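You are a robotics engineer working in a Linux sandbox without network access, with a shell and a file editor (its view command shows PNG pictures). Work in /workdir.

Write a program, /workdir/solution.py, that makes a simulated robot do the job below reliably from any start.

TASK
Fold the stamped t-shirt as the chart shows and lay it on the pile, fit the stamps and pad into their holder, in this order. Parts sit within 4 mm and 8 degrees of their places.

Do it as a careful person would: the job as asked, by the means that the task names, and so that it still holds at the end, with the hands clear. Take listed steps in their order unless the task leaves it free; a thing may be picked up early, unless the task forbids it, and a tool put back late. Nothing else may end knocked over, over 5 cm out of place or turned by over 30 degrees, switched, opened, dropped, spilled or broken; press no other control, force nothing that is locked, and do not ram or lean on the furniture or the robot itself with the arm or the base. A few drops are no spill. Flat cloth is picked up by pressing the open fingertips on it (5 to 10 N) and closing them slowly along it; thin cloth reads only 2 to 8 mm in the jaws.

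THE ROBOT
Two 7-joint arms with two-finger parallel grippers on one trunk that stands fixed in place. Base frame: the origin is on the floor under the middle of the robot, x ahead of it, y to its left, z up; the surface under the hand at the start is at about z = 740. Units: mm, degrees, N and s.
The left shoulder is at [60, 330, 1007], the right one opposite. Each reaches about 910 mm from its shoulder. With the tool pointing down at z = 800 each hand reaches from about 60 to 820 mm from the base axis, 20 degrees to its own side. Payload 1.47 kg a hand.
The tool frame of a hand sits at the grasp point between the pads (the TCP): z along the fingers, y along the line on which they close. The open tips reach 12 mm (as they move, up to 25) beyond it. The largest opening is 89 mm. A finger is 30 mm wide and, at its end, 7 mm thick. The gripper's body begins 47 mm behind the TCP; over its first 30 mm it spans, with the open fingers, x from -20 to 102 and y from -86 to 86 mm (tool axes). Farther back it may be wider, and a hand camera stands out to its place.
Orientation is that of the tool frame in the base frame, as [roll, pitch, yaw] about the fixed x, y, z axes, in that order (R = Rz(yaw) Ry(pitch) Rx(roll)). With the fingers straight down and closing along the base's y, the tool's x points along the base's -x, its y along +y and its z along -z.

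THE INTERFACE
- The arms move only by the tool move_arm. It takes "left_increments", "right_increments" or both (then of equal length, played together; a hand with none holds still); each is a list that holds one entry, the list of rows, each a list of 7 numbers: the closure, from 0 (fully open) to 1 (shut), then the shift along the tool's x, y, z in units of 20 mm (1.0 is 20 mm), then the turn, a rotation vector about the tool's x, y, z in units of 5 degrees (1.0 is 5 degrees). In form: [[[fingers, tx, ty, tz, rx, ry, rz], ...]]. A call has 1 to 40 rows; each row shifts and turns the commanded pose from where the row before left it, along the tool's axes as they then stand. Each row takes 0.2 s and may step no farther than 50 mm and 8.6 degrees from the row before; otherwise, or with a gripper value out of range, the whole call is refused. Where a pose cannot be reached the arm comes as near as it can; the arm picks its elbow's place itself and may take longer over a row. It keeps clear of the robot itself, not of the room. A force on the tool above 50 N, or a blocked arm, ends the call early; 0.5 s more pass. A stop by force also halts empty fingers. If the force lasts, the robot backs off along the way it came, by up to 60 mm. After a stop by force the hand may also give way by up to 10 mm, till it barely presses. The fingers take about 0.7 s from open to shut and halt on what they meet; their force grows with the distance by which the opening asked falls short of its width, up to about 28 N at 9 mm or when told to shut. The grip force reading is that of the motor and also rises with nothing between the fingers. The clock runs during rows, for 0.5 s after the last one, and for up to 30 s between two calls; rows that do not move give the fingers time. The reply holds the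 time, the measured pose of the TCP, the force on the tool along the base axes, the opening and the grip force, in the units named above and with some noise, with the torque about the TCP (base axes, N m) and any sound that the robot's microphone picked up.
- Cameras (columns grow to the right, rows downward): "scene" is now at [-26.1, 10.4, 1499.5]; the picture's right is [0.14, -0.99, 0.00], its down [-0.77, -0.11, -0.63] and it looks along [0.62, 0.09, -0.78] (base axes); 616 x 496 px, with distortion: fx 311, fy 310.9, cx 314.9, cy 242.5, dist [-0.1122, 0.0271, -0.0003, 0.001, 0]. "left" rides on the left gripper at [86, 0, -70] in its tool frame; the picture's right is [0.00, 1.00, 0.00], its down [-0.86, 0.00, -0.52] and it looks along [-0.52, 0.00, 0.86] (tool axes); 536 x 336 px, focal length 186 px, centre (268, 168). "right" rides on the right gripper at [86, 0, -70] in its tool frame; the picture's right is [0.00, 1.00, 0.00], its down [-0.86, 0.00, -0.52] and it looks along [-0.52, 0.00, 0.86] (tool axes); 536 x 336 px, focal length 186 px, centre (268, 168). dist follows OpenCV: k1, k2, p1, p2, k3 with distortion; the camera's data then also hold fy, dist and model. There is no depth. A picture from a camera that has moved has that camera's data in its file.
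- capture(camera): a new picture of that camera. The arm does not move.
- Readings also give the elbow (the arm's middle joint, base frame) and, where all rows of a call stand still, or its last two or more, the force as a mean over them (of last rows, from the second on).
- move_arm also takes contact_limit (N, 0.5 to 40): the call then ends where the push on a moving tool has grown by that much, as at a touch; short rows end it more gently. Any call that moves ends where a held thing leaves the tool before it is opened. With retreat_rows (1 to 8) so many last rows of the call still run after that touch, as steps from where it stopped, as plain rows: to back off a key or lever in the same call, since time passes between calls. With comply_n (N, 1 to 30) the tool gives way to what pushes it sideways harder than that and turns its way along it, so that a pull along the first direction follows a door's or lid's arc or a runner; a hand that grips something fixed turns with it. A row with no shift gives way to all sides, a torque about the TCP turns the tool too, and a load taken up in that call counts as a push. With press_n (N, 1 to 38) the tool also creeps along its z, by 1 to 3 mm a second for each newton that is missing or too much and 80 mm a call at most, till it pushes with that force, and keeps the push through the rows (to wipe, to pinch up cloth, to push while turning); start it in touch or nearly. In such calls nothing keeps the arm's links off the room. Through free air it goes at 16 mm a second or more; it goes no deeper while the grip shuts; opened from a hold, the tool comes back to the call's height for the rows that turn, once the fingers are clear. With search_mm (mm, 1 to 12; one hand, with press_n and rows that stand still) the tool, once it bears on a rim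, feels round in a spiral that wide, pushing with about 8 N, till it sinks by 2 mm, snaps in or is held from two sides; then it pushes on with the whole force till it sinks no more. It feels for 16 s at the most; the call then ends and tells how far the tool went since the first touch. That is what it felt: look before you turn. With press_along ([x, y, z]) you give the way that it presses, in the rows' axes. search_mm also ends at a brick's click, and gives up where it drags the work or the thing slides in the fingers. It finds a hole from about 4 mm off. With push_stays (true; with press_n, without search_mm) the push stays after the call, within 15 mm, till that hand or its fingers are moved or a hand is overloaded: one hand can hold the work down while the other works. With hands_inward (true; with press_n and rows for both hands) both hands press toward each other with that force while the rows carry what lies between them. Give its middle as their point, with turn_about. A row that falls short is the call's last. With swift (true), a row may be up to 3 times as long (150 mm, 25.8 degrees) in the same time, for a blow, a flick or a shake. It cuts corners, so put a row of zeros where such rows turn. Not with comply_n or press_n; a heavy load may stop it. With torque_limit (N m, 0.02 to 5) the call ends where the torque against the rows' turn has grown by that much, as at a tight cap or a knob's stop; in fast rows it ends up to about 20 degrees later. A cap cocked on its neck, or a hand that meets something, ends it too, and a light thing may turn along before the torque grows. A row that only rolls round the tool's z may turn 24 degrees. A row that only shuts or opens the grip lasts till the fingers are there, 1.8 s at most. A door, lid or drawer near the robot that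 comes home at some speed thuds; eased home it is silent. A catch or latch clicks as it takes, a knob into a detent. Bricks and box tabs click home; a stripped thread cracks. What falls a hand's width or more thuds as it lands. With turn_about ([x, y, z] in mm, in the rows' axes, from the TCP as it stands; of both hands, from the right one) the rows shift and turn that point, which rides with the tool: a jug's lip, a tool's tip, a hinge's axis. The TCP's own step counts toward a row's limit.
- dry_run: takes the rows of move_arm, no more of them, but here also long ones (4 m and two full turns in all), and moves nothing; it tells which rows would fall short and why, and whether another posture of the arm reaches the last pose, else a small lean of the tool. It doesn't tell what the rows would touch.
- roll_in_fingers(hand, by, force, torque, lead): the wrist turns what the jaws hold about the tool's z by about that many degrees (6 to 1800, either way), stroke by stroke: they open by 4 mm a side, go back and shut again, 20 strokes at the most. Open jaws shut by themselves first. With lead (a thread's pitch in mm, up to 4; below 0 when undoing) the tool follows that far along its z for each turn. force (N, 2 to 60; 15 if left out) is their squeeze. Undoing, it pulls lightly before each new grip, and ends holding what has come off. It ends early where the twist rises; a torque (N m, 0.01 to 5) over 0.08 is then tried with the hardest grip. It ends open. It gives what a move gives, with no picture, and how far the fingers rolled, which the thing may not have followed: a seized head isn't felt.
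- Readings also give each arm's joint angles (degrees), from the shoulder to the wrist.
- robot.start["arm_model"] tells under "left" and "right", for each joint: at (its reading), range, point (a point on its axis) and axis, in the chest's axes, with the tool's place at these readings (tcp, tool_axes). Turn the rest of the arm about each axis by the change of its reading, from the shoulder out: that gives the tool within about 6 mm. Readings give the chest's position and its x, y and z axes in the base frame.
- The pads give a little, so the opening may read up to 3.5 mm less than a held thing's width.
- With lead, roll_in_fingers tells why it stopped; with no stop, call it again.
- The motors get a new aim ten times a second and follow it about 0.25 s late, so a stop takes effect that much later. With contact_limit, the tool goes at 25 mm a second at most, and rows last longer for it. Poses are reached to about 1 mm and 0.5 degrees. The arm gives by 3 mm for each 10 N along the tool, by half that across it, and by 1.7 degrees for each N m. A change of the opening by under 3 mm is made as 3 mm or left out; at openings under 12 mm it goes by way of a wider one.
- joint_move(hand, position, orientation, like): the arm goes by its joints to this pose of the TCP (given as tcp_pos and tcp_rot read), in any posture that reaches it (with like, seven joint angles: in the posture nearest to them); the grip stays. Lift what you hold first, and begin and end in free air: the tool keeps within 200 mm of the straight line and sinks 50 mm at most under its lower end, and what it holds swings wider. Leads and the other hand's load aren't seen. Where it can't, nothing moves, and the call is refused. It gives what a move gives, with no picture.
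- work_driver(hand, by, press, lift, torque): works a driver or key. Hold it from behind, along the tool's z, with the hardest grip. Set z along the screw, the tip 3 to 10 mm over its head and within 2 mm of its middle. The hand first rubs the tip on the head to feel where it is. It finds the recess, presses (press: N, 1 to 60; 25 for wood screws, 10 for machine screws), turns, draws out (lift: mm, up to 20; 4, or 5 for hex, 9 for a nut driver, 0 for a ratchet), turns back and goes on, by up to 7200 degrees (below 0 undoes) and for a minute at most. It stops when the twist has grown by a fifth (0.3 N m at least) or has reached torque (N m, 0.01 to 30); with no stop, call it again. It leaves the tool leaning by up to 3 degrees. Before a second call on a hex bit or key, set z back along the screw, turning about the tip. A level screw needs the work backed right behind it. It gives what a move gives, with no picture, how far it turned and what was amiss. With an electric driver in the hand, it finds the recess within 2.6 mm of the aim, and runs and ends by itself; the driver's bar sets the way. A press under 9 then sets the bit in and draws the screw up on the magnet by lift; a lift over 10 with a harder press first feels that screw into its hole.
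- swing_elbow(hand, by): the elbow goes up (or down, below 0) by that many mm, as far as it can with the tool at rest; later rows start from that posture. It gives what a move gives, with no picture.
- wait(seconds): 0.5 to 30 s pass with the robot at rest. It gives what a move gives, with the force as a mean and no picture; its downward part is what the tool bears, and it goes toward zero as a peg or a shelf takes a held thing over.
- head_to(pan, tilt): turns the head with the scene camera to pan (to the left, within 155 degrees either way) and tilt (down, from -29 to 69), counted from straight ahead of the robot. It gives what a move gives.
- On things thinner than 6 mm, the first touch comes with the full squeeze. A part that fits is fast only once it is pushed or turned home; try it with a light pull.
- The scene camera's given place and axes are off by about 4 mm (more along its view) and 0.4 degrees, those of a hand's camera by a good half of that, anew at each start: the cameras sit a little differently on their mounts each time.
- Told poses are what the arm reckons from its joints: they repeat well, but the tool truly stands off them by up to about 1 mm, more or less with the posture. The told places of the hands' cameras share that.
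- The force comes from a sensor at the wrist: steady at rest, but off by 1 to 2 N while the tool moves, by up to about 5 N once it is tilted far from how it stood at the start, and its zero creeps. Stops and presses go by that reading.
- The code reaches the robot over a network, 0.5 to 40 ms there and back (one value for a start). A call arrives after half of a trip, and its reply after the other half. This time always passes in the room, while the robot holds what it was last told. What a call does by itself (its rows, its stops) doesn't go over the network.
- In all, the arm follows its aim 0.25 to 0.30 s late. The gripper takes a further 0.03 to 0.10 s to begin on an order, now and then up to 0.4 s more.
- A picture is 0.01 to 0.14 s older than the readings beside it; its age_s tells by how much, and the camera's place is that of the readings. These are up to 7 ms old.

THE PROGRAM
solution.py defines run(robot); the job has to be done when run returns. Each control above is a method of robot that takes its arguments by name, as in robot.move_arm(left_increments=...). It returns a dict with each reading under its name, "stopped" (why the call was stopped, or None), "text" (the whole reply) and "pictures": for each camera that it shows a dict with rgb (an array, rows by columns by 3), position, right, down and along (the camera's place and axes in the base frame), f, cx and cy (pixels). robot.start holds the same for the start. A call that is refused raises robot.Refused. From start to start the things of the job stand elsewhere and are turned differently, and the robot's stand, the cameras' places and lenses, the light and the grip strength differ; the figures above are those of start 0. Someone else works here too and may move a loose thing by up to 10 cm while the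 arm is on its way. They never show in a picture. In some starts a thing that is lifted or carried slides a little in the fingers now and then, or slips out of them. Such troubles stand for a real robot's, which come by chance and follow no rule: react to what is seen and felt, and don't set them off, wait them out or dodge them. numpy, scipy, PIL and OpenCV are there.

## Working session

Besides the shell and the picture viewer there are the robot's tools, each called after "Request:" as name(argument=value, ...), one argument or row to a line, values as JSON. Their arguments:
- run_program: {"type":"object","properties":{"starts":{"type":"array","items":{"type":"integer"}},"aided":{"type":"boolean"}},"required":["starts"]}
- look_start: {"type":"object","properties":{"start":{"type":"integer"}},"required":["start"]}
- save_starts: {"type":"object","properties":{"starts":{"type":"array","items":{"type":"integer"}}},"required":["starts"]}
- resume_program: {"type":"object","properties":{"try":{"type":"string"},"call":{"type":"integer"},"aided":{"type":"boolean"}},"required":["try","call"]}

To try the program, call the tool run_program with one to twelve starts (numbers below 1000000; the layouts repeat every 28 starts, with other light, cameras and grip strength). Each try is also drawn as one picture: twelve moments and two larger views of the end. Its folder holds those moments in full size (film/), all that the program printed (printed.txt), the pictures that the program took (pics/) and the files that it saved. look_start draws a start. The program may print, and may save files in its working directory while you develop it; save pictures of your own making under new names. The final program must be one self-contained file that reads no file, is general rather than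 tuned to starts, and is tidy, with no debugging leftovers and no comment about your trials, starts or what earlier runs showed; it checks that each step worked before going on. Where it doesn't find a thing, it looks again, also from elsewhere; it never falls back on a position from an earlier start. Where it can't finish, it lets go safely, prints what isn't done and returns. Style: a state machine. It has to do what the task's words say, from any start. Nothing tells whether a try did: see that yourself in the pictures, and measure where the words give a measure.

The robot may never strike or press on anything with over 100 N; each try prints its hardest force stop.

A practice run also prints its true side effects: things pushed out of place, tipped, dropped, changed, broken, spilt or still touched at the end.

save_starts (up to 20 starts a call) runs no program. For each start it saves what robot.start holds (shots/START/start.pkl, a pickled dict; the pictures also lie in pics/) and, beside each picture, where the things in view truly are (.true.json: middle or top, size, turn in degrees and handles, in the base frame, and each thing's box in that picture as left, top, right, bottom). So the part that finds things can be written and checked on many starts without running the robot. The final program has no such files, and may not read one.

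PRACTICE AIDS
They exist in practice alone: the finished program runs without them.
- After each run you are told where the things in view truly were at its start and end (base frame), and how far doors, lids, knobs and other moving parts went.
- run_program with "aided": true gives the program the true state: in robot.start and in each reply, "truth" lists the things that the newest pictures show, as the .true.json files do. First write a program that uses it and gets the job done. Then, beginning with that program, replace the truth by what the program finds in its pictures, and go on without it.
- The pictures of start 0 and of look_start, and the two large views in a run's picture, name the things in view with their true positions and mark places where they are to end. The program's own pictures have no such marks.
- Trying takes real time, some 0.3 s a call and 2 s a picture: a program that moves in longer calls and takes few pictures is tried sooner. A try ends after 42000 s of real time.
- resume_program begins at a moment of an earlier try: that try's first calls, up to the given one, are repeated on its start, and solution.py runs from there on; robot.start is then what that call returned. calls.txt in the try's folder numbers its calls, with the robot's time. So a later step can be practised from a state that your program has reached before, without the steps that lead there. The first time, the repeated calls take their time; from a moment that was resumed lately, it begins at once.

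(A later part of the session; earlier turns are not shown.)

```bash
cd /workdir && ls && wc -l src/*.py
```

```text
__pycache__
build.sh
dev
pics
runs
shots
solution.py
src
start0
tmp
   160 src/a_head.py
   270 src/b_arms.py
   360 src/c_vision.py
    74 src/d_table.py
   117 src/e_cloth.py
   254 src/f_scene.py
   238 src/g_carry.py
   168 src/g_pile.py
   272 src/h_fold.py
   182 src/i_job.py
  2095 total
```

```bash
cd /workdir && cat src/a_head.py src/b_arms.py
```

```text
"""Fold the stamped t-shirt onto its pile, then fit the stamps and the ink pad into their holder.

The shirt needs both hands, so it is folded in a work zone that both arms reach. Whatever stands
in that zone is set aside first. The pile is drawn up to the folded shirt and pushed back with it.
Units are mm, degrees and N, in the base frame.
"""
import contextlib
import heapq
import itertools
import math
from dataclasses import dataclass, field, replace
from enum import Enum
from functools import cached_property

import cv2
import numpy as np
from scipy import ndimage, optimize
from scipy.spatial.transform import Rotation

TABLE = 740.0
LEFT, RIGHT = HANDS = ('left', 'right')
SIDE = {LEFT: 1, RIGHT: -1}
OTHER = {LEFT: RIGHT, RIGHT: LEFT}


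class Trouble(Exception):
    """A step did not work."""


# ---------------------------------------------------------------- plane geometry

def heading(angle):
    return np.array([math.cos(math.radians(angle)), math.sin(math.radians(angle))])


def bearing(vector):
    return math.degrees(math.atan2(vector[1], vector[0]))


def length(vector):
    return float(np.linalg.norm(vector))


def unit(vector):
    return np.asarray(vector, float) / max(length(vector), 1e-9)


def wrap(angle, period=360.0):
    return (angle + period / 2) % period - period / 2


def raised(xy, z):
    """Points of the plane, put at height z."""
    xy = np.asarray(xy, float)
    return np.concatenate([xy, np.broadcast_to(z, xy.shape[:-1])[..., None]], axis=-1)


@dataclass(frozen=True)
class Frame:
    """A place on the table: u runs along its angle, v to the left of that."""
    origin: np.ndarray
    angle: float = 0.0

    @property
    def u(self):
        return heading(self.angle)

    @property
    def v(self):
        return heading(self.angle + 90)

    def at(self, local):
        return self.origin + np.asarray(local, float) @ np.array([self.u, self.v])

    def local(self, xy):
        return (np.asarray(xy, float) - self.origin) @ np.array([self.u, self.v]).T

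    def shifted(self, local, turn=0.0):
        return Frame(self.at(local), self.angle + turn)

    def near(self, other, distance, turn):
        return length(self.origin - other.origin) < distance and abs(wrap(self.angle - other.angle)) < turn


def rectangle(along, across):
    return np.array([[1, -1], [1, 1], [-1, 1], [-1, -1]]) * [along / 2, across / 2]


def regular(sides, flats):
    radius = flats / 2 / math.cos(math.pi / sides)
    return np.array([radius * heading(360 * (k + 0.5) / sides) for k in range(sides)])


def edge_samples(outline, spacing):
    """Points along a counter-clockwise outline, with their outward normals."""
    points, normals = [], []
    for start, end in zip(outline, np.roll(outline, -1, axis=0)):
        count = max(1, round(length(end - start) / spacing))
        points += [start + (end - start) * (k + 0.5) / count for k in range(count)]
        normals += [heading(bearing(end - start) - 90)] * count
    return np.array(points), np.array(normals)


def gap_to(outline, points):
    """The least distance of these points from a polygon; below 0 inside it."""
    polygon = np.float32(outline)
    return min(-cv2.pointPolygonTest(polygon, (float(x), float(y)), True) for x, y in points)


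# ---------------------------------------------------------------- the things of the job

@dataclass(frozen=True, eq=False)
class Shape:
    """An upright prism. A grip is (angle of the closing line, width, middle)."""
    name: str
    outline: np.ndarray
    height: float
    period: int
    grips: tuple = ()
    well: tuple = ()


def grips_across(*widths):
    """Grips through the middle, on evenly spaced pairs of faces."""
    return tuple((180 * k / len(widths), width, (0, 0)) for k, width in enumerate(widths))


SQUARE = Shape('square stamp', rectangle(37, 37), 28, 90, grips_across(37, 37), (0.5, 31.0))
ROUND = Shape('round stamp', regular(36, 40), 28, 60, grips_across(40, 40, 40), (-58.0, 31.0))
HEXAGON = Shape('hexagon stamp', regular(6, 39), 28, 60, grips_across(39, 39, 39), (-58.0, -28.7))
OBLONG = Shape('oblong stamp', rectangle(28, 50), 28, 180, grips_across(28, 50), (0.3, -27.5))
PAD = Shape('ink pad', rectangle(48, 70), 22, 180, grips_across(48, 70), (56.5, -0.6))
PARTS = (SQUARE, ROUND, HEXAGON, OBLONG, PAD)
HOLDER = Shape('holder', rectangle(180, 124), 17, 360, ((90, 73.5, (0.5, -25.2)),))
WELL_DEPTH = 9.0
WELL_PLAY = 1.0
PILE_LENGTH, PILE_WIDTH, STACK_HEIGHT = 224.0, 186.0, 62.0
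PILE = Shape('pile', rectangle(PILE_LENGTH, PILE_WIDTH), 40, 360)
PRINT_MARKS = np.array([(u, v) for u in (0, -87) for v in (-66, -22, 22, 66)] + [(-45, v) for v in (-44, 0, 44)])
PLAIN_MARKS = np.array([(u, v) for u in (40, 70) for v in (-66, -22, 22, 66)])
HEM_WIDTH, SHIRT_LENGTH = 310.0, 430.0
CHART_HEIGHT, CHART_SLOPE = 265.0, 0.36


@dataclass(eq=False)
class Item:
    """A rigid thing and where it stands."""
    shape: Shape
    frame: Frame
    foot: float = TABLE

    @property
    def top(self):
        return raised(self.frame.origin, self.foot + self.shape.height)

    @property
    def outline(self):
        return self.frame.at(self.shape.outline)


# ---------------------------------------------------------------- the arms

SHOULDER = {hand: np.array([60.0, 330.0 * SIDE[hand], 1007.0]) for hand in HANDS}
REST_JOINTS = [-73.0, -10.0, 0.0, 138.0, 0.0, 52.0]
WRIST_BACK, WRIST_ASIDE, WRIST_REACH = 247.0, 76.0, 634.0
FULL_OPENING = 88.7
TIP = 24.0
CAMERA = np.array([86.0, 0.0, -70.0 - TIP])
BODY = np.array([*itertools.product((-15, 15), (-30, 30), (0,)), *itertools.product((-20, 102), (-86, 86), (-71,)),
                 *itertools.product((115,), (-45, 45), (-94,)), *itertools.product((-45, 45), (-45, 45), (-130, -250))])


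def tips_short(opening):
    """How far the fingertips draw back from their shut place at this opening."""
    swing = math.asin(max(opening / 2 - 8.9, 0) / 55)
    return max(TIP - (55 * math.cos(swing) - 30.0), 0.0)


@dataclass(frozen=True)
class Pose:
    """A hand, told by its shut fingertips.

    At yaw 0 the fingers close along y and the camera is on the robot's side. The lean is a level
    vector: the way in which the fingers point, and by how many degrees. An opening of None stays.
    """
    point: np.ndarray
    yaw: float
    lean: np.ndarray = field(default_factory=lambda: np.zeros(2))
    opening: float = None

    @cached_property
    def axes(self):
        leaning = Rotation.from_rotvec([self.lean[1], -self.lean[0], 0], degrees=True)
        return (leaning * Rotation.from_euler('yz', [180, self.yaw], degrees=True)).as_matrix()

    @property
    def tcp(self):
        return self.point - TIP * self.axes[:, 2]

    def at(self, local):
        return self.point + np.asarray(local, float) @ self.axes.T

    def moved(self, shift, **changes):
        return replace(self, point=self.point + np.asarray(shift, float), **changes)

    def lifted(self, by, **changes):
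        return self.moved([0, 0, by], **changes)

    def toward(self, goal, share):
        return Pose(self.point + (goal.point - self.point) * share, self.yaw + (goal.yaw - self.yaw) * share,
                    self.lean + (goal.lean - self.lean) * share, goal.opening)


def azimuth(hand, point):
    return bearing(point[:2] - SHOULDER[hand][:2])


def span(hand, point):
    """How far a place lies from a shoulder, as seen from above."""
    return length(point[:2] - SHOULDER[hand][:2])


def twist(hand, pose):
    """The roll of the wrist; its stops are near 0 and 360, with the camera toward the shoulder."""
    return (pose.yaw - azimuth(hand, pose.point)) % 360


def in_reach(hand, pose):
    along = pose.axes[:, 2]
    wrist = pose.tcp - WRIST_BACK * along - SHOULDER[hand]
    return length(wrist - WRIST_ASIDE * unit(wrist - (wrist @ along) * along)) < WRIST_REACH


def cramped(hand, pose):
    """Whether the wrist would come too near its shoulder."""
    return span(hand, pose.at((0, 0, -230))) < 210


def stretched(hand, pose, way=None):
    """The pose, leaning as far as it needs to be in reach: along the arm, or else along the given way."""
    way = heading(azimuth(hand, pose.point)) if way is None else way
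    way = -way if span(hand, pose.point) < 400 and cramped(hand, pose) else way
    for angle in range(0, 60, 2):
        leaning = replace(pose, lean=pose.lean + angle * way)
        if in_reach(hand, leaning) and (angle > 22 or not cramped(hand, leaning)):
            break
    return leaning


def squarely(hand, pose):
    """The pose, leaning as far as its reach needs, but only so that both fingertips stay level."""
    way = heading(pose.yaw)
    return stretched(hand, pose, way if way @ heading(azimuth(hand, pose.point)) > 0 else -way)


def looking(hand, target, distance, yaw):
    """The pose in which the hand's camera has a target in the part of its picture that the fingers leave free."""
    pose = Pose(target, yaw, opening=FULL_OPENING)
    for _ in range(4):
        point = target - pose.axes @ (CAMERA + distance * unit([-0.27, 0, 1]))
        pose = stretched(hand, Pose(point, yaw, opening=FULL_OPENING))
    return pose


class Arms:
    """Moves the hands through poses and keeps the newest readings."""

    def __init__(self, robot):
        self.robot = robot
        self.readings = robot.start
        self.asked = {hand: self.opening(hand) for hand in HANDS}
        self.resting = {LEFT: np.array([170.0, 730.0, 880.0]), RIGHT: np.array([170.0, -630.0, 880.0])}
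        self.clearance = lambda points: math.inf

    def call(self, control, **arguments):
        try:
            self.readings = getattr(self.robot, control)(**arguments)
        except self.robot.Refused as refusal:
            self.readings = self.robot.wait(seconds=0.5)
            raise Trouble(f'{control} was refused: {refusal}') from refusal
        return self.readings['stopped']

    def opening(self, hand):
        return self.readings[hand + '_opening']

    def pose(self, hand):
        axes = Rotation.from_euler('xyz', self.readings[hand + '_tcp_rot'], degrees=True).as_matrix()
        point = np.array(self.readings[hand + '_tcp_pos']) + TIP * axes[:, 2]
        lean = unit(axes[:2, 2]) * math.degrees(math.acos(min(1.0, -axes[2, 2])))
        upright = Pose(point, 0, lean).axes.T @ axes
        yaw = -bearing(upright[:2, 0])
        rolled = azimuth(hand, point) + 180 + SIDE[hand] * self.readings[hand + '_joint angles'][6]
        return Pose(point, rolled + wrap(yaw - rolled), lean, self.asked[hand])

    def next_pose(self, hand, last, goal, free):
        """The goal, leaning into reach and away from the chart.

        A free hand turns the long way round to avoid the wrist's stops; any other stays at the stop.
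        """
        facing, slack = azimuth(hand, goal.point), 2 if free else 100
        rolls = [roll for roll in twist(hand, goal) + np.array([-360, 0, 360]) if -slack < roll < 360 + slack]
        roll = np.clip(min(rolls, key=lambda roll: abs(facing + roll - last.yaw)), 6, 354)
        pose = stretched(hand, replace(goal, yaw=facing + roll,
                                       opening=last.opening if goal.opening is None else goal.opening))
        while self.clearance(pose.at(BODY[4:])) < 4 and pose.lean[0] < 34:
            pose = replace(pose, lean=pose.lean + [2, 0])
        return pose

    @staticmethod
    def rows(poses):
        rows = []
        for before, after in zip(poses, poses[1:]):
            axes = before.axes
            shift = axes.T @ (after.tcp - before.tcp) / 20
            turn = Rotation.from_matrix(axes.T @ after.axes).as_rotvec(degrees=True) / 5
            closure = np.clip(1 - after.opening / FULL_OPENING, 0, 1)
            rows.append([float(value) for value in (closure, *shift, *turn)])
        return rows

    @staticmethod
    def between(hand, last, goal, share, curved):
        """A pose on the straight way, or on a curve round the shoulder."""
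        pose = last.toward(goal, share)
        if not curved:
            return pose
        radius, angle = np.dot([1 - share, share], [(span(hand, end.point), azimuth(hand, end.point)) for end in (last, goal)])
        return replace(pose, point=raised(SHOULDER[hand][:2] + radius * heading(angle), pose.point[2]))

    def follow(self, ways, step=45.0, turn=8.0, curved=False, **options):
        """Takes each hand through its poses, both in step. Tells why it stopped, or None."""
        paths = {hand: [self.pose(hand)] for hand in ways}
        for index in range(max(len(way) for way in ways.values())):
            legs = {hand: (path[-1], self.next_pose(hand, path[-1], ways[hand][:index + 1][-1], curved))
                    for hand, path in paths.items()}
            count = max(math.ceil(max(length(goal.point - last.point) / step, 0.5,
                                      (abs(goal.yaw - last.yaw) + length(goal.lean - last.lean)) / turn))
                        for last, goal in legs.values())
            for hand, (last, goal) in legs.items():
                paths[hand] += [self.between(hand, last, goal, (k + 1) / count, curved) for k in range(count)]
        size = 40 if options.keys() & {'press_n', 'swift'} else 16
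        for first in range(0, max(len(path) for path in paths.values()) - 1, size):
            parts = {hand: path[first:first + size + 1] for hand, path in paths.items()}
            self.asked.update({hand: part[-1].opening for hand, part in parts.items()})
            stopped = self.call('move_arm', **options,
                                **{hand + '_increments': [self.rows(part)] for hand, part in parts.items()})
            if stopped:
                return stopped
        for hand, path in paths.items():
            if 'press_n' not in options and length(self.pose(hand).point - path[-1].point) > 25:
                return f'the {hand} hand fell short'
        return None

    def move(self, ways, **options):
        stopped = self.follow(ways, **options)
        if stopped:
            raise Trouble(stopped)

    def way_to(self, hand, goal, height):
        """Poses that lead to a goal at a safe height, drawn in toward the robot as far as the chart needs."""
        start, end = (pose.lifted(max(height - pose.point[2], 0)) for pose in (self.pose(hand), goal))
        end = self.next_pose(hand, start, end, True)
        for back in (0, 60, 130, 220):
            drawn_in = [pose.moved([-np.clip(pose.point[0] - 250, 0, back), 0, 0]) for pose in (start, end) if back]
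            way = [start, *drawn_in, end]
            if all(self.clearance(self.between(hand, last, following, share, True).at(BODY)) > 0
                   for last, following in zip(way, way[1:]) for share in np.linspace(0.1, 0.9, 9)):
                break
        return way + [goal]

    def travel(self, goals, height=TABLE + 110):
        """Brings empty hands briskly to their goals."""
        self.move({hand: self.way_to(hand, goal, height) for hand, goal in goals.items()},
                  step=70, turn=18, curved=True, swift=True)

    def askew(self, hand):
        """How far the arm's links have rolled out of their upright plane."""
        return np.abs(self.readings[hand + '_joint angles'])[[2, 4]].max()

    def rest(self, *hands):
        """Takes hands out of the way and out of the head's view, and sets their elbows upright.

        A hand that stands under the other arm first comes out sideways.
        """
        goals, (near, far) = {}, sorted(HANDS, key=lambda hand: self.pose(hand).point[0])
        ahead, aside, _ = self.pose(far).point - self.pose(near).point
        if near in hands and ahead > 150 and abs(aside) < 150:
            self.follow({near: [self.pose(near).moved([0, 130 * SIDE[near], 0])]})
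        for hand in hands:
            now, point = self.pose(hand), self.resting[hand]
            if length(now.point - point) > 20:
                goals[hand] = Pose(point, azimuth(hand, point) + np.clip(now.yaw - azimuth(hand, now.point), 60, 300))
        if goals:
            self.travel(goals)
        for hand in hands:
            if self.askew(hand) > 25:
                with contextlib.suppress(Trouble):
                    self.call('joint_move', hand=hand, position=self.readings[hand + '_tcp_pos'],
                              orientation=self.readings[hand + '_tcp_rot'],
                              like=REST_JOINTS + [float(SIDE[hand] * (twist(hand, self.pose(hand)) - 180))])

    def lift_off(self, hand, height):
        """Raises an empty hand. A first call may end where the fingers part from something soft."""
        way = {hand: [self.pose(hand).lifted(height)]}
        if self.follow(way, step=16):
            self.move(way, step=16)

    def touch_down(self, hand, depth, force):
        """Lowers the hand until it meets something; tells whether it did."""
        return bool(self.follow({hand: [self.pose(hand).lifted(-depth)]}, step=4, contact_limit=force))

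    def grip(self, hand, opening):
        self.move({hand: [replace(self.pose(hand), opening=opening)]})

    def let_go(self):
        """Sets down what the hands hold, opens them and takes them clear of the table and of the other arm."""
        for hand in HANDS:
            if self.asked[hand] == 0 and self.opening(hand) > 15:
                self.touch_down(hand, self.pose(hand).point[2] - TABLE, 4)
            if self.asked[hand] == 0:
                opening = np.clip(self.opening(hand) + 16, 44, FULL_OPENING)
                self.follow({hand: [replace(self.pose(hand), opening=opening)]})
        self.follow({hand: [self.pose(hand).lifted(max(TABLE + 110 - self.pose(hand).point[2], 0))] for hand in HANDS},
                    step=20)
        self.follow({hand: [replace(self.pose(hand), opening=60)] * 3 for hand in HANDS})
        for hand in HANDS:
            ahead = 100 if self.pose(hand).point[2] > TABLE + 75 else 0
            if span(OTHER[hand], self.pose(hand).point) < 330:
                self.follow({hand: [self.pose(hand).moved([ahead, 100 * SIDE[hand], 0])]})
```

```bash
cd /workdir && cat src/c_vision.py src/d_table.py
```

```text
# ---------------------------------------------------------------- pictures

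FINGER_ROW = 190
MOUNT_ERROR = {'scene': (2.5, 2.5, 5.0, 0.3, 0.3, 0.3), **dict.fromkeys(HANDS, (1.5, 1.5, 3.5, 0.17, 0.17, 0.17))}


class Grid:
    """A raster in a frame: rows run along u, columns along v."""

    def __init__(self, low, high, cell, frame=Frame(np.zeros(2))):
        self.low, self.cell, self.frame = np.asarray(low, float), cell, frame
        self.us, self.vs = (np.arange(start, end, cell) for start, end in zip(low, high))
        self.shape = (len(self.us), len(self.vs))
        self.xy = frame.at(np.stack(np.meshgrid(self.us, self.vs, indexing='ij'), axis=-1))

    @classmethod
    def around(cls, centre, half, cell):
        return cls(centre - half, centre + half, cell)

    def index(self, xy):
        return (self.frame.local(xy) - self.low) / self.cell

    def read(self, image, xy):
        return ndimage.map_coordinates(image, np.moveaxis(self.index(xy), -1, 0), order=1, output=float)

    def fill(self, outline, margin=0.0):
        mask = np.zeros(self.shape, np.uint8)
        cv2.fillPoly(mask, [np.int32(np.round(self.index(outline)[:, ::-1]))], 1)
        return self.grown(mask > 0, margin)

    def depth(self, mask):
        """How far each cell lies inside the mask."""
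        return np.minimum(cv2.distanceTransform(np.uint8(mask), cv2.DIST_L2, 5), 1e4) * self.cell

    def grown(self, mask, radius):
        return self.depth(~mask) <= radius

    def closed(self, mask, radius):
        return self.depth(self.grown(mask, radius)) > radius

    def opened(self, mask, radius):
        return self.grown(self.depth(mask) > radius, radius)

    def area(self, image):
        return float(image.sum()) * self.cell ** 2

    def blur(self, image, width):
        return cv2.GaussianBlur(np.float32(image), (0, 0), width / self.cell)


def largest(mask):
    labels, count = ndimage.label(mask)
    return labels == 1 + np.argmax(np.bincount(labels.ravel())[1:]) if count else mask


def chroma(rgb):
    logs = np.log(rgb + 4)
    return np.stack([logs[..., 0] - logs[..., 1], logs[..., 2] - logs[..., 1]], axis=-1)


class View:
    """A picture with its camera. The mount is the camera's shift and turn, in its own axes."""

    def __init__(self, camera, picture, mount, table_colour=None):
        self.camera, self.picture, self.table_colour = camera, picture, table_colour
        axes = np.array([picture['right'], picture['down'], picture['along']], float)
        self.position = np.array(picture['position'], float) + mount[:3] @ axes
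        self.axes = Rotation.from_rotvec(mount[3:], degrees=True).as_matrix().T @ axes
        self.focal = np.array([picture['f'], picture.get('fy', picture['f'])])
        self.centre = np.array([picture['cx'], picture['cy']])
        self.dist = np.array(picture.get('dist', np.zeros(5)), float)

    def distort(self, rays):
        x, y = rays[..., 0], rays[..., 1]
        k1, k2, p1, p2, k3 = self.dist
        r2 = np.minimum(x * x + y * y, 2.5)
        scale = 1 + r2 * (k1 + r2 * (k2 + r2 * k3))
        return np.stack([x * scale + 2 * p1 * x * y + p2 * (r2 + 2 * x * x),
                         y * scale + 2 * p2 * x * y + p1 * (r2 + 2 * y * y)], axis=-1)

    def project(self, points):
        local = (points - self.position) @ self.axes.T
        return self.distort(local[..., :2] / np.maximum(local[..., 2:], 1.0)) * self.focal + self.centre

    def cast(self, pixels, z):
        """Where the rays of these pixels meet the height z."""
        rays = seen = (pixels - self.centre) / self.focal
        for _ in range(12):
            rays = rays + seen - self.distort(rays)
        ways = raised(rays, 1.0) @ self.axes
        return self.position[:2] + ways[..., :2] * (z - self.position[2]) / ways[..., 2:]

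    def carry_to(self, xy, z, other_z):
        """Where points at height z seem to lie if they are taken to be at another height."""
        nadir, eye = self.position[:2], self.position[2]
        return nadir + (xy - nadir) * (eye - other_z) / (eye - z)

    def silhouette(self, item, z, height=None):
        """The outline that an item covers in a top view at height z."""
        heights = (item.foot, item.foot + (height or item.shape.height))
        points = np.vstack([self.carry_to(item.outline, level, z) for level in heights])
        return cv2.convexHull(np.float32(points))[:, 0]

    def rectify(self, grid, z):
        """The picture laid onto the height z, and which cells of it were seen."""
        rgb = np.float32(self.picture['rgb'])
        pixels = np.float32(self.project(raised(grid.xy, z)))
        last_row = FINGER_ROW if self.camera in HANDS else rgb.shape[0] - 2
        seen = (pixels > 1).all(axis=-1) & (pixels < [rgb.shape[1] - 2, last_row]).all(axis=-1)
        return cv2.remap(rgb, pixels, None, cv2.INTER_CUBIC, borderMode=cv2.BORDER_REPLICATE).clip(0), seen

    def pixel_size(self, point):
        return length(point - self.position) / self.focal[0]


class TopView:
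    """A view laid onto one height, with its cells sorted by their colour against the table's green."""

    def __init__(self, view, grid, z):
        self.view, self.grid, self.z = view, grid, z
        rgb, self.seen = view.rectify(grid, z)
        rgb = grid.blur(rgb, 0.6 * view.pixel_size(raised(grid.xy.mean(axis=(0, 1)), z)))
        self.red, self.blue = np.moveaxis(chroma(rgb) - view.table_colour[:2], -1, 0)
        self.light = rgb[..., 1] / view.table_colour[2]
        lit = self.seen & (self.light > 0.22)
        self.green = lit & (self.red < 0.13) & (self.blue > -0.13)
        yellow = lit & (self.blue < -0.15) & (self.blue < -0.72 * self.red)
        yellow &= grid.grown(grid.depth(yellow) > 5, 12)
        self.cloth = yellow | ndimage.binary_fill_holes(grid.closed(yellow, 18)) & lit & ~self.green
        self.wood = lit & (self.red > 0.33) & ~self.cloth
        self.grey = lit & (self.red > 0.15) & (self.red < 0.33) & (np.abs(self.blue - 0.04) < 0.13)

    def print_map(self):
        """How strongly each cell of the cloth is printed, from 0 to 1."""
        inner = self.grid.depth(self.cloth) > 9
        if not inner.any():
            return np.zeros(self.grid.shape)
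        bluer = self.grid.blur(self.blue, 3) - np.percentile(self.blue[inner], 65) - 0.045
        redder = np.where(bluer > -0.09, self.grid.blur(self.red, 3) - np.median(self.red[inner]) - 0.05, 0)
        return np.clip(np.maximum(bluer, redder) / 0.06, 0, 1) * inner


def table_colour(view):
    """The chroma and the brightness of the table, as this camera shows them."""
    rgb, seen = view.rectify(Grid((380, -800), (800, 400), 6.0), TABLE)
    rgb = rgb[seen & (rgb[..., 1] > 40)]
    tones = chroma(rgb)
    greenest = np.median(tones[tones[:, 0] <= np.percentile(tones[:, 0], 30)], axis=0)
    table = np.linalg.norm(tones - greenest, axis=1) < 0.12
    return np.append(np.median(tones[table], axis=0), np.median(rgb[table, 1]))


class Eyes:
    """The three cameras. They are set true against each other on things that several of them have seen."""

    def __init__(self, arms):
        self.arms = arms
        self.mounts = {camera: np.zeros(6) for camera in MOUNT_ERROR}
        self.colours = {camera: table_colour(View(camera, picture, self.mounts[camera]))
                        for camera, picture in arms.robot.start['pictures'].items()}
        self.sightings, self.heights = [], []

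    def look(self, camera):
        picture = self.arms.robot.capture(camera=camera)['pictures'][camera]
        return View(camera, picture, self.mounts[camera], self.colours[camera])

    def renewed(self, view):
        return View(view.camera, view.picture, self.mounts[view.camera], view.table_colour)

    def look_toward(self, xy):
        """A picture from the head, turned to a place on the table."""
        pan, tilt = bearing(xy + [120, 0]), 56.0
        if length(np.subtract(self.arms.readings['head pan, tilt'], [pan, tilt])) > 4:
            self.arms.call('head_to', pan=pan, tilt=tilt)
        return self.look('scene')

    def trued(self, camera):
        return any(view.camera == camera for view, _ in self.heights)

    def gauge(self, view, item):
        """Notes how high a camera truly stood, by the size that a thing has in its picture."""
        self.heights.append((view, view.position[2] - seeming_lift(view, item)[0]))

    def calibrate(self, sightings, trust):
        """Takes up sightings (view, item) of one thing at rest, and gives that thing where it best fits them."""
        item = sightings[-1][1]
        self.sightings.append((item.top[2], trust, [(view, view.project(seen.top)) for view, seen in sightings]))
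        spread = np.concatenate(list(MOUNT_ERROR.values()))

        def remounted(view, errors):
            return View(view.camera, view.picture, mounts(errors)[view.camera])

        def mounts(errors):
            return dict(zip(MOUNT_ERROR, (errors * spread).reshape(3, 6)))

        def places(errors, z, views):
            return np.array([remounted(view, errors).cast(pixel, z) for view, pixel in views])

        def misfit(errors):
            seen = [weight * places(errors, z, views) for z, weight, views in self.sightings]
            return np.concatenate([errors, [remounted(view, errors).position[2] - z for view, z in self.heights],
                                   *((points - points.mean(axis=0)).ravel() for points in seen)])

        best = optimize.least_squares(misfit, np.zeros(18), method='lm', max_nfev=40).x
        self.mounts = mounts(best)
        return replace(item, frame=Frame(places(best, item.top[2], self.sightings[-1][2]).mean(axis=0), item.frame.angle))


# ---------------------------------------------------------------- finding rigid things

def search(scores, frame, span, turn, step, radius):
    """The frame nearby that scores best, found from coarse to fine. The scores are for a frame and many shifts."""
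    for _ in range(4):
        steps = np.arange(-math.ceil(span / step), math.ceil(span / step) + 1) * step
        shifts = np.array(list(itertools.product(steps, steps)))
        turns = np.linspace(-turn, turn, 1 + 2 * math.ceil(turn / math.degrees(step / radius)))
        table = np.array([scores(frame.shifted((0, 0), angle), shifts) for angle in turns])
        row, column = np.unravel_index(table.argmax(), table.shape)
        frame = Frame(frame.origin + shifts[column], frame.angle + turns[row])
        span, turn, step = step, min(turn, math.degrees(step / radius)), step / 2.9
    return frame, table.max()


def edges_of(view, item, filled, spacing):
    """The edges that a camera sees of an item, as points in its frame at the height of its top, with normals and weights.

    The wells of the holder show their rims, or else the parts that fill them.
    """
    frame, z = item.frame, item.top[2]
    prisms = [(item.shape.outline, 1, z, item.foot)]
    for part in PARTS if item.shape is HOLDER else ():
        floor = z - WELL_DEPTH
        prisms.append((part.outline + part.well, 1, floor + part.height, z) if part in filled else
                      (part.outline + part.well, -1, z, floor))
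    shadows = {part: view.silhouette(Item(part, frame.shifted(part.well), z), z, part.height - WELL_DEPTH)
               for part in filled}
    edges = []
    for owner, (outline, side, top, foot) in zip((None, *PARTS), prisms):
        points, normals = edge_samples(outline, spacing)
        rims = frame.at(points + (side < 0) * WELL_PLAY * normals)
        walls = side * ((frame.local(view.position[:2]) - points) * normals).sum(axis=1) > 0
        edges += [(*frame.local(point), *normal, weight)
                  for among, height, weight in ((slice(None), top, 1.0), (walls, foot, 0.4))
                  for point, normal in zip(view.carry_to(rims[among], height, z), normals[among])
                  if all(part is owner or gap_to(shadow, [point]) > 2 for part, shadow in shadows.items())]
    edges = np.array(edges)
    return edges[:, :2], edges[:, 2:4], edges[:, 4]


def fit(view, guess, span, turn, filled=(), least_seen=0.6):
    """Lays an item's edges onto those of the picture, near a guess. Gives the item and a score up to 1."""
    top = guess.top
    pixel = view.pixel_size(top)
    radius = np.linalg.norm(guess.shape.outline, axis=1).max()
    grid = Grid.around(top[:2], radius + span + 40, max(pixel / 2, radius / 150))
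    rgb, seen = view.rectify(grid, top[2])
    red, green, blue = np.moveaxis(grid.blur(rgb, 0.5 * pixel) / view.table_colour[2], -1, 0)
    tones = np.array([(red + green + blue) / 4, 2 * (red - green), 2 * (blue - green)])
    du, dv = np.gradient(tones * pixel / grid.blur(green + 0.3, 8 * pixel), grid.cell, axis=(1, 2))
    seen = grid.depth(seen) > 2 * pixel
    maps = [(a * b).sum(axis=0) * seen for a, b in ((du, du), (du, dv), (dv, dv))]

    def scores(frame, shifts):
        points, normals, weights = edges_of(view, replace(guess, frame=frame), filled, max(radius / 14, 3.0))
        places, (nu, nv) = frame.at(points), Frame(np.zeros(2), frame.angle).at(normals).T
        uu, uv, vv = (grid.read(image, places + shifts[:, None]) for image in maps)
        edge = np.sqrt(np.maximum(nu * nu * uu + 2 * nu * nv * uv + nv * nv * vv, 0))
        return (edge / (edge + 0.2)) @ weights / max(grid.read(seen, places) @ weights, least_seen * weights.sum())

    frame, score = search(scores, guess.frame, span, turn, max(1.6 * pixel, span / 7), radius)
    return replace(guess, frame=frame), score


def best_rectangle(grid, inside, size):
    """The frame of the rectangle that holds most of a map and has least of it round its rim."""
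    reach = length(size) / 2 + 20
    stencil = Grid.around(np.zeros(2), math.ceil(reach / grid.cell) * grid.cell, grid.cell)
    best = (-np.inf, None)
    for angle in range(-90, 90, 6):
        beyond = (np.abs(Frame(np.zeros(2), angle).local(stencil.xy)) - np.divide(size, 2)).max(axis=-1)
        kernel = np.float32((beyond < 0) - 0.7 * ((beyond >= 0) & (beyond < 20))) / (beyond < 0).sum()
        match = cv2.filter2D(np.float32(inside), -1, kernel, borderType=cv2.BORDER_CONSTANT)
        if match.max() > best[0]:
            best = (match.max(), Frame(grid.xy[np.unravel_index(match.argmax(), match.shape)], angle))
    return best


def find_holder(view, grid, filled=()):
    top = TopView(view, grid, TABLE + HOLDER.height)
    wood = ndimage.binary_fill_holes(top.wood & (top.light < 1.3)) & ~top.green
    share, frame = best_rectangle(grid, wood, (184, 128))
    if share < 0.35:
        return None
    item, score = max((fit(view, Item(HOLDER, frame.shifted((0, 0), turn)), 18, 9, filled) for turn in (0, 180)),
                      key=lambda result: result[1])
    return item if score > 0.25 else None


def find_pile(view, grid, height=PILE.height):
    """The pile, told by the print on its top and the plain cloth toward the collar."""
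    top = TopView(view, grid, TABLE + height)
    printed = top.print_map()
    _, frame = best_rectangle(grid, top.cloth + 4 * printed, (PILE_LENGTH, PILE_WIDTH))
    marks, plain = grid.blur(printed, 7), grid.blur(top.cloth * (1 - printed), 7)

    def scores(frame, shifts):
        return (grid.read(marks, frame.at(PRINT_MARKS) + shifts[:, None]).mean(axis=1)
                * grid.read(plain, frame.at(PLAIN_MARKS) + shifts[:, None]).mean(axis=1))

    frame, score = search(scores, frame, 48, 180, 12, 90)
    return Item(PILE, frame) if score > 0.25 else None


def find_print(view, guess):
    """The frame of the print of a shirt that is being laid on the pile, by the two rows of it nearest to the collar."""
    grid, rows = Grid.around(guess.origin, 150, 2.0), PRINT_MARKS[PRINT_MARKS[:, 0] > -60]
    marks = grid.blur(TopView(view, grid, TABLE + STACK_HEIGHT + 6).print_map(), 7)
    frame, score = search(lambda frame, shifts: grid.read(marks, frame.at(rows) + shifts[:, None]).mean(axis=1),
                          guess, 21, 14, 7, 70)
    return frame if score > 0.3 else None


def spots_of(grid, mask, radius):
    """The middles of the blobs in a mask that are at least this thick."""
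    depth, spots = grid.blur(grid.depth(mask), 4), []
    while depth.max() > radius and len(spots) < 12:
        spots.append(grid.xy[np.unravel_index(depth.argmax(), depth.shape)])
        depth[np.linalg.norm(grid.xy - spots[-1], axis=-1) < 36] = 0
    return spots


def labels_near(view, xy, foot, radius):
    """The middles of the blue labels that stamps and pad bear, the nearest first."""
    grid = Grid.around(xy, radius + 15, 1.0)
    top = TopView(view, grid, foot + 26)
    ink = top.seen & (top.light > 0.25) & (top.blue - 0.45 * np.abs(top.red - 0.4) > 0.07) & ~top.cloth
    labels = ndimage.binary_fill_holes(grid.grown(ink, 6))
    return sorted((spot for spot in spots_of(grid, labels, 6) if length(spot - xy) < radius),
                  key=lambda spot: length(spot - xy))


def is_part(item, score):
    """Whether a fit is good enough; the pad's dark edges show less clearly than those of the stamps."""
    return score > (0.34 if item.shape is PAD else 0.39)


def seeming_lift(view, item):
    """How much higher a thing seems to stand by its size, as it does to a camera whose height is off, and its score then."""
    lifts, top = np.linspace(-8, 8, 7), item.top[2]
    frames = [Frame(view.carry_to(item.frame.origin, top, top + lift), item.frame.angle) for lift in lifts]
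    scores = np.array([fit(view, Item(item.shape, frame, item.foot + lift), 1.5, 0)[1] for frame, lift in zip(frames, lifts)])
    return np.average(lifts, weights=np.exp((scores - scores.max()) / 0.015)), scores.max()


def identify(view, xy, shapes, foot):
    """How each shape would stand with its label at this place, with its score; the best comes first."""
    items = [fit(view, Item(shape, Frame(xy), foot), 6, shape.period / 2)[0] for shape in shapes]
    return sorted(((item, seeming_lift(view, item)[1]) for item in items), key=lambda result: -result[1])


# ---------------------------------------------------------------- the table

ROOM = Grid((100, -1400), (1150, 900), 4.0)
TABLE_WIDTH = 1400.0


@dataclass
class Table:
    """The green table, the chart on it and the bare part of the table beside it."""
    front: float
    left: float
    right: float
    chart: Frame
    chart_width: float
    spare: np.ndarray

    @property
    def outline(self):
        return np.array([[self.front, self.left], [self.front, self.right],
                         [self.front + 680, self.right], [self.front + 680, self.left]])

    def room_for_shirt(self, y):
        """How far ahead the chart lets the collar of a shirt come, spread in a lane about this y."""
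        foot = self.chart.at([(0, v) for v in np.linspace(-1, 1, 60) * self.chart_width / 2])
        aside = np.abs(foot[:, 1] - y)
        return (foot[:, 0] + 0.4 * np.maximum(aside - 55, 0))[aside < 260].min(initial=self.front + 560)

    def chart_gap(self, points):
        """The least distance of these points from the chart, which leans back."""
        ahead, aside = self.chart.local(points[:, :2]).T
        height = points[:, 2] - TABLE
        return np.max([CHART_SLOPE * height - ahead, np.abs(aside) - self.chart_width / 2,
                       height - CHART_HEIGHT], axis=0).min()

    def allows(self, hand, pose):
        body = pose.at(BODY)
        return (in_reach(hand, pose) and not cramped(hand, pose) and 8 < twist(hand, pose) < 352
                and span(OTHER[hand], pose.point) > 265
                and self.chart_gap(body) > 5 and body[:, 1].min() > self.left - TABLE_WIDTH + 25)

    def bare(self, grid):
        """The cells of a grid that lie on the table, before the chart or beside it."""
        ahead, aside = np.moveaxis(self.chart.local(grid.xy), -1, 0)
        return grid.fill(self.outline, 40) & ((ahead < 70) | (np.abs(aside) > self.chart_width / 2 + 60))


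def find_table(view):
    top = TopView(view, ROOM, TABLE)
    green = largest(ROOM.opened(top.green & (top.light > 0.45) | top.cloth & (ROOM.xy[..., 0] < 750), 10))
    xs, ys = ROOM.xy[..., 0], ROOM.xy[..., 1]
    columns = green.sum(axis=0) * ROOM.cell > 150
    if columns.sum() * ROOM.cell < 600:
        return None
    front = np.percentile(np.where(green, xs, np.inf).min(axis=0)[columns], 35)
    rows = (ROOM.us > front + 30) & (ROOM.us < front + 400)
    left = np.percentile(np.where(green, ys, -1e4).max(axis=1)[rows], 70)
    right = np.percentile(np.where(green, ys, 1e4).min(axis=1)[rows], 10)

    behind = (xs > front + 330) & (xs < front + 640) & (ys < left - 60) & (ys > right + 60)
    paper = behind & top.seen & (top.light > 1.2) & ~(top.green | top.cloth | top.wood)
    paper = largest(ROOM.opened(ROOM.closed(paper, 20), 12))
    if not paper.any():
        return None
    hull = cv2.approxPolyDP(cv2.convexHull(np.float32(ROOM.xy[paper])), 7, True)[:, 0].astype(float)
    start, end = max(zip(hull, np.roll(hull, -1, axis=0)),
                     key=lambda edge: (edge[0] - edge[1])[1] - 2 * abs((edge[0] - edge[1])[0]))
    chart = Frame((start + end) / 2, bearing(start - end) - 90)

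    beside = top.seen & (ys > left + 40) & (ys < left + 460) & (xs > front - 20) & (xs < front + 500)
    even = np.abs(ROOM.blur(top.light, 4) / ROOM.blur(top.light, 14) - 1) < 0.07
    spare = beside & even & (top.red > 0.13) & (top.red < 0.4) & (top.light > 0.6)
    return Table(front, left, right, chart, length(end - start) + 60, ROOM.opened(spare, 20))
```

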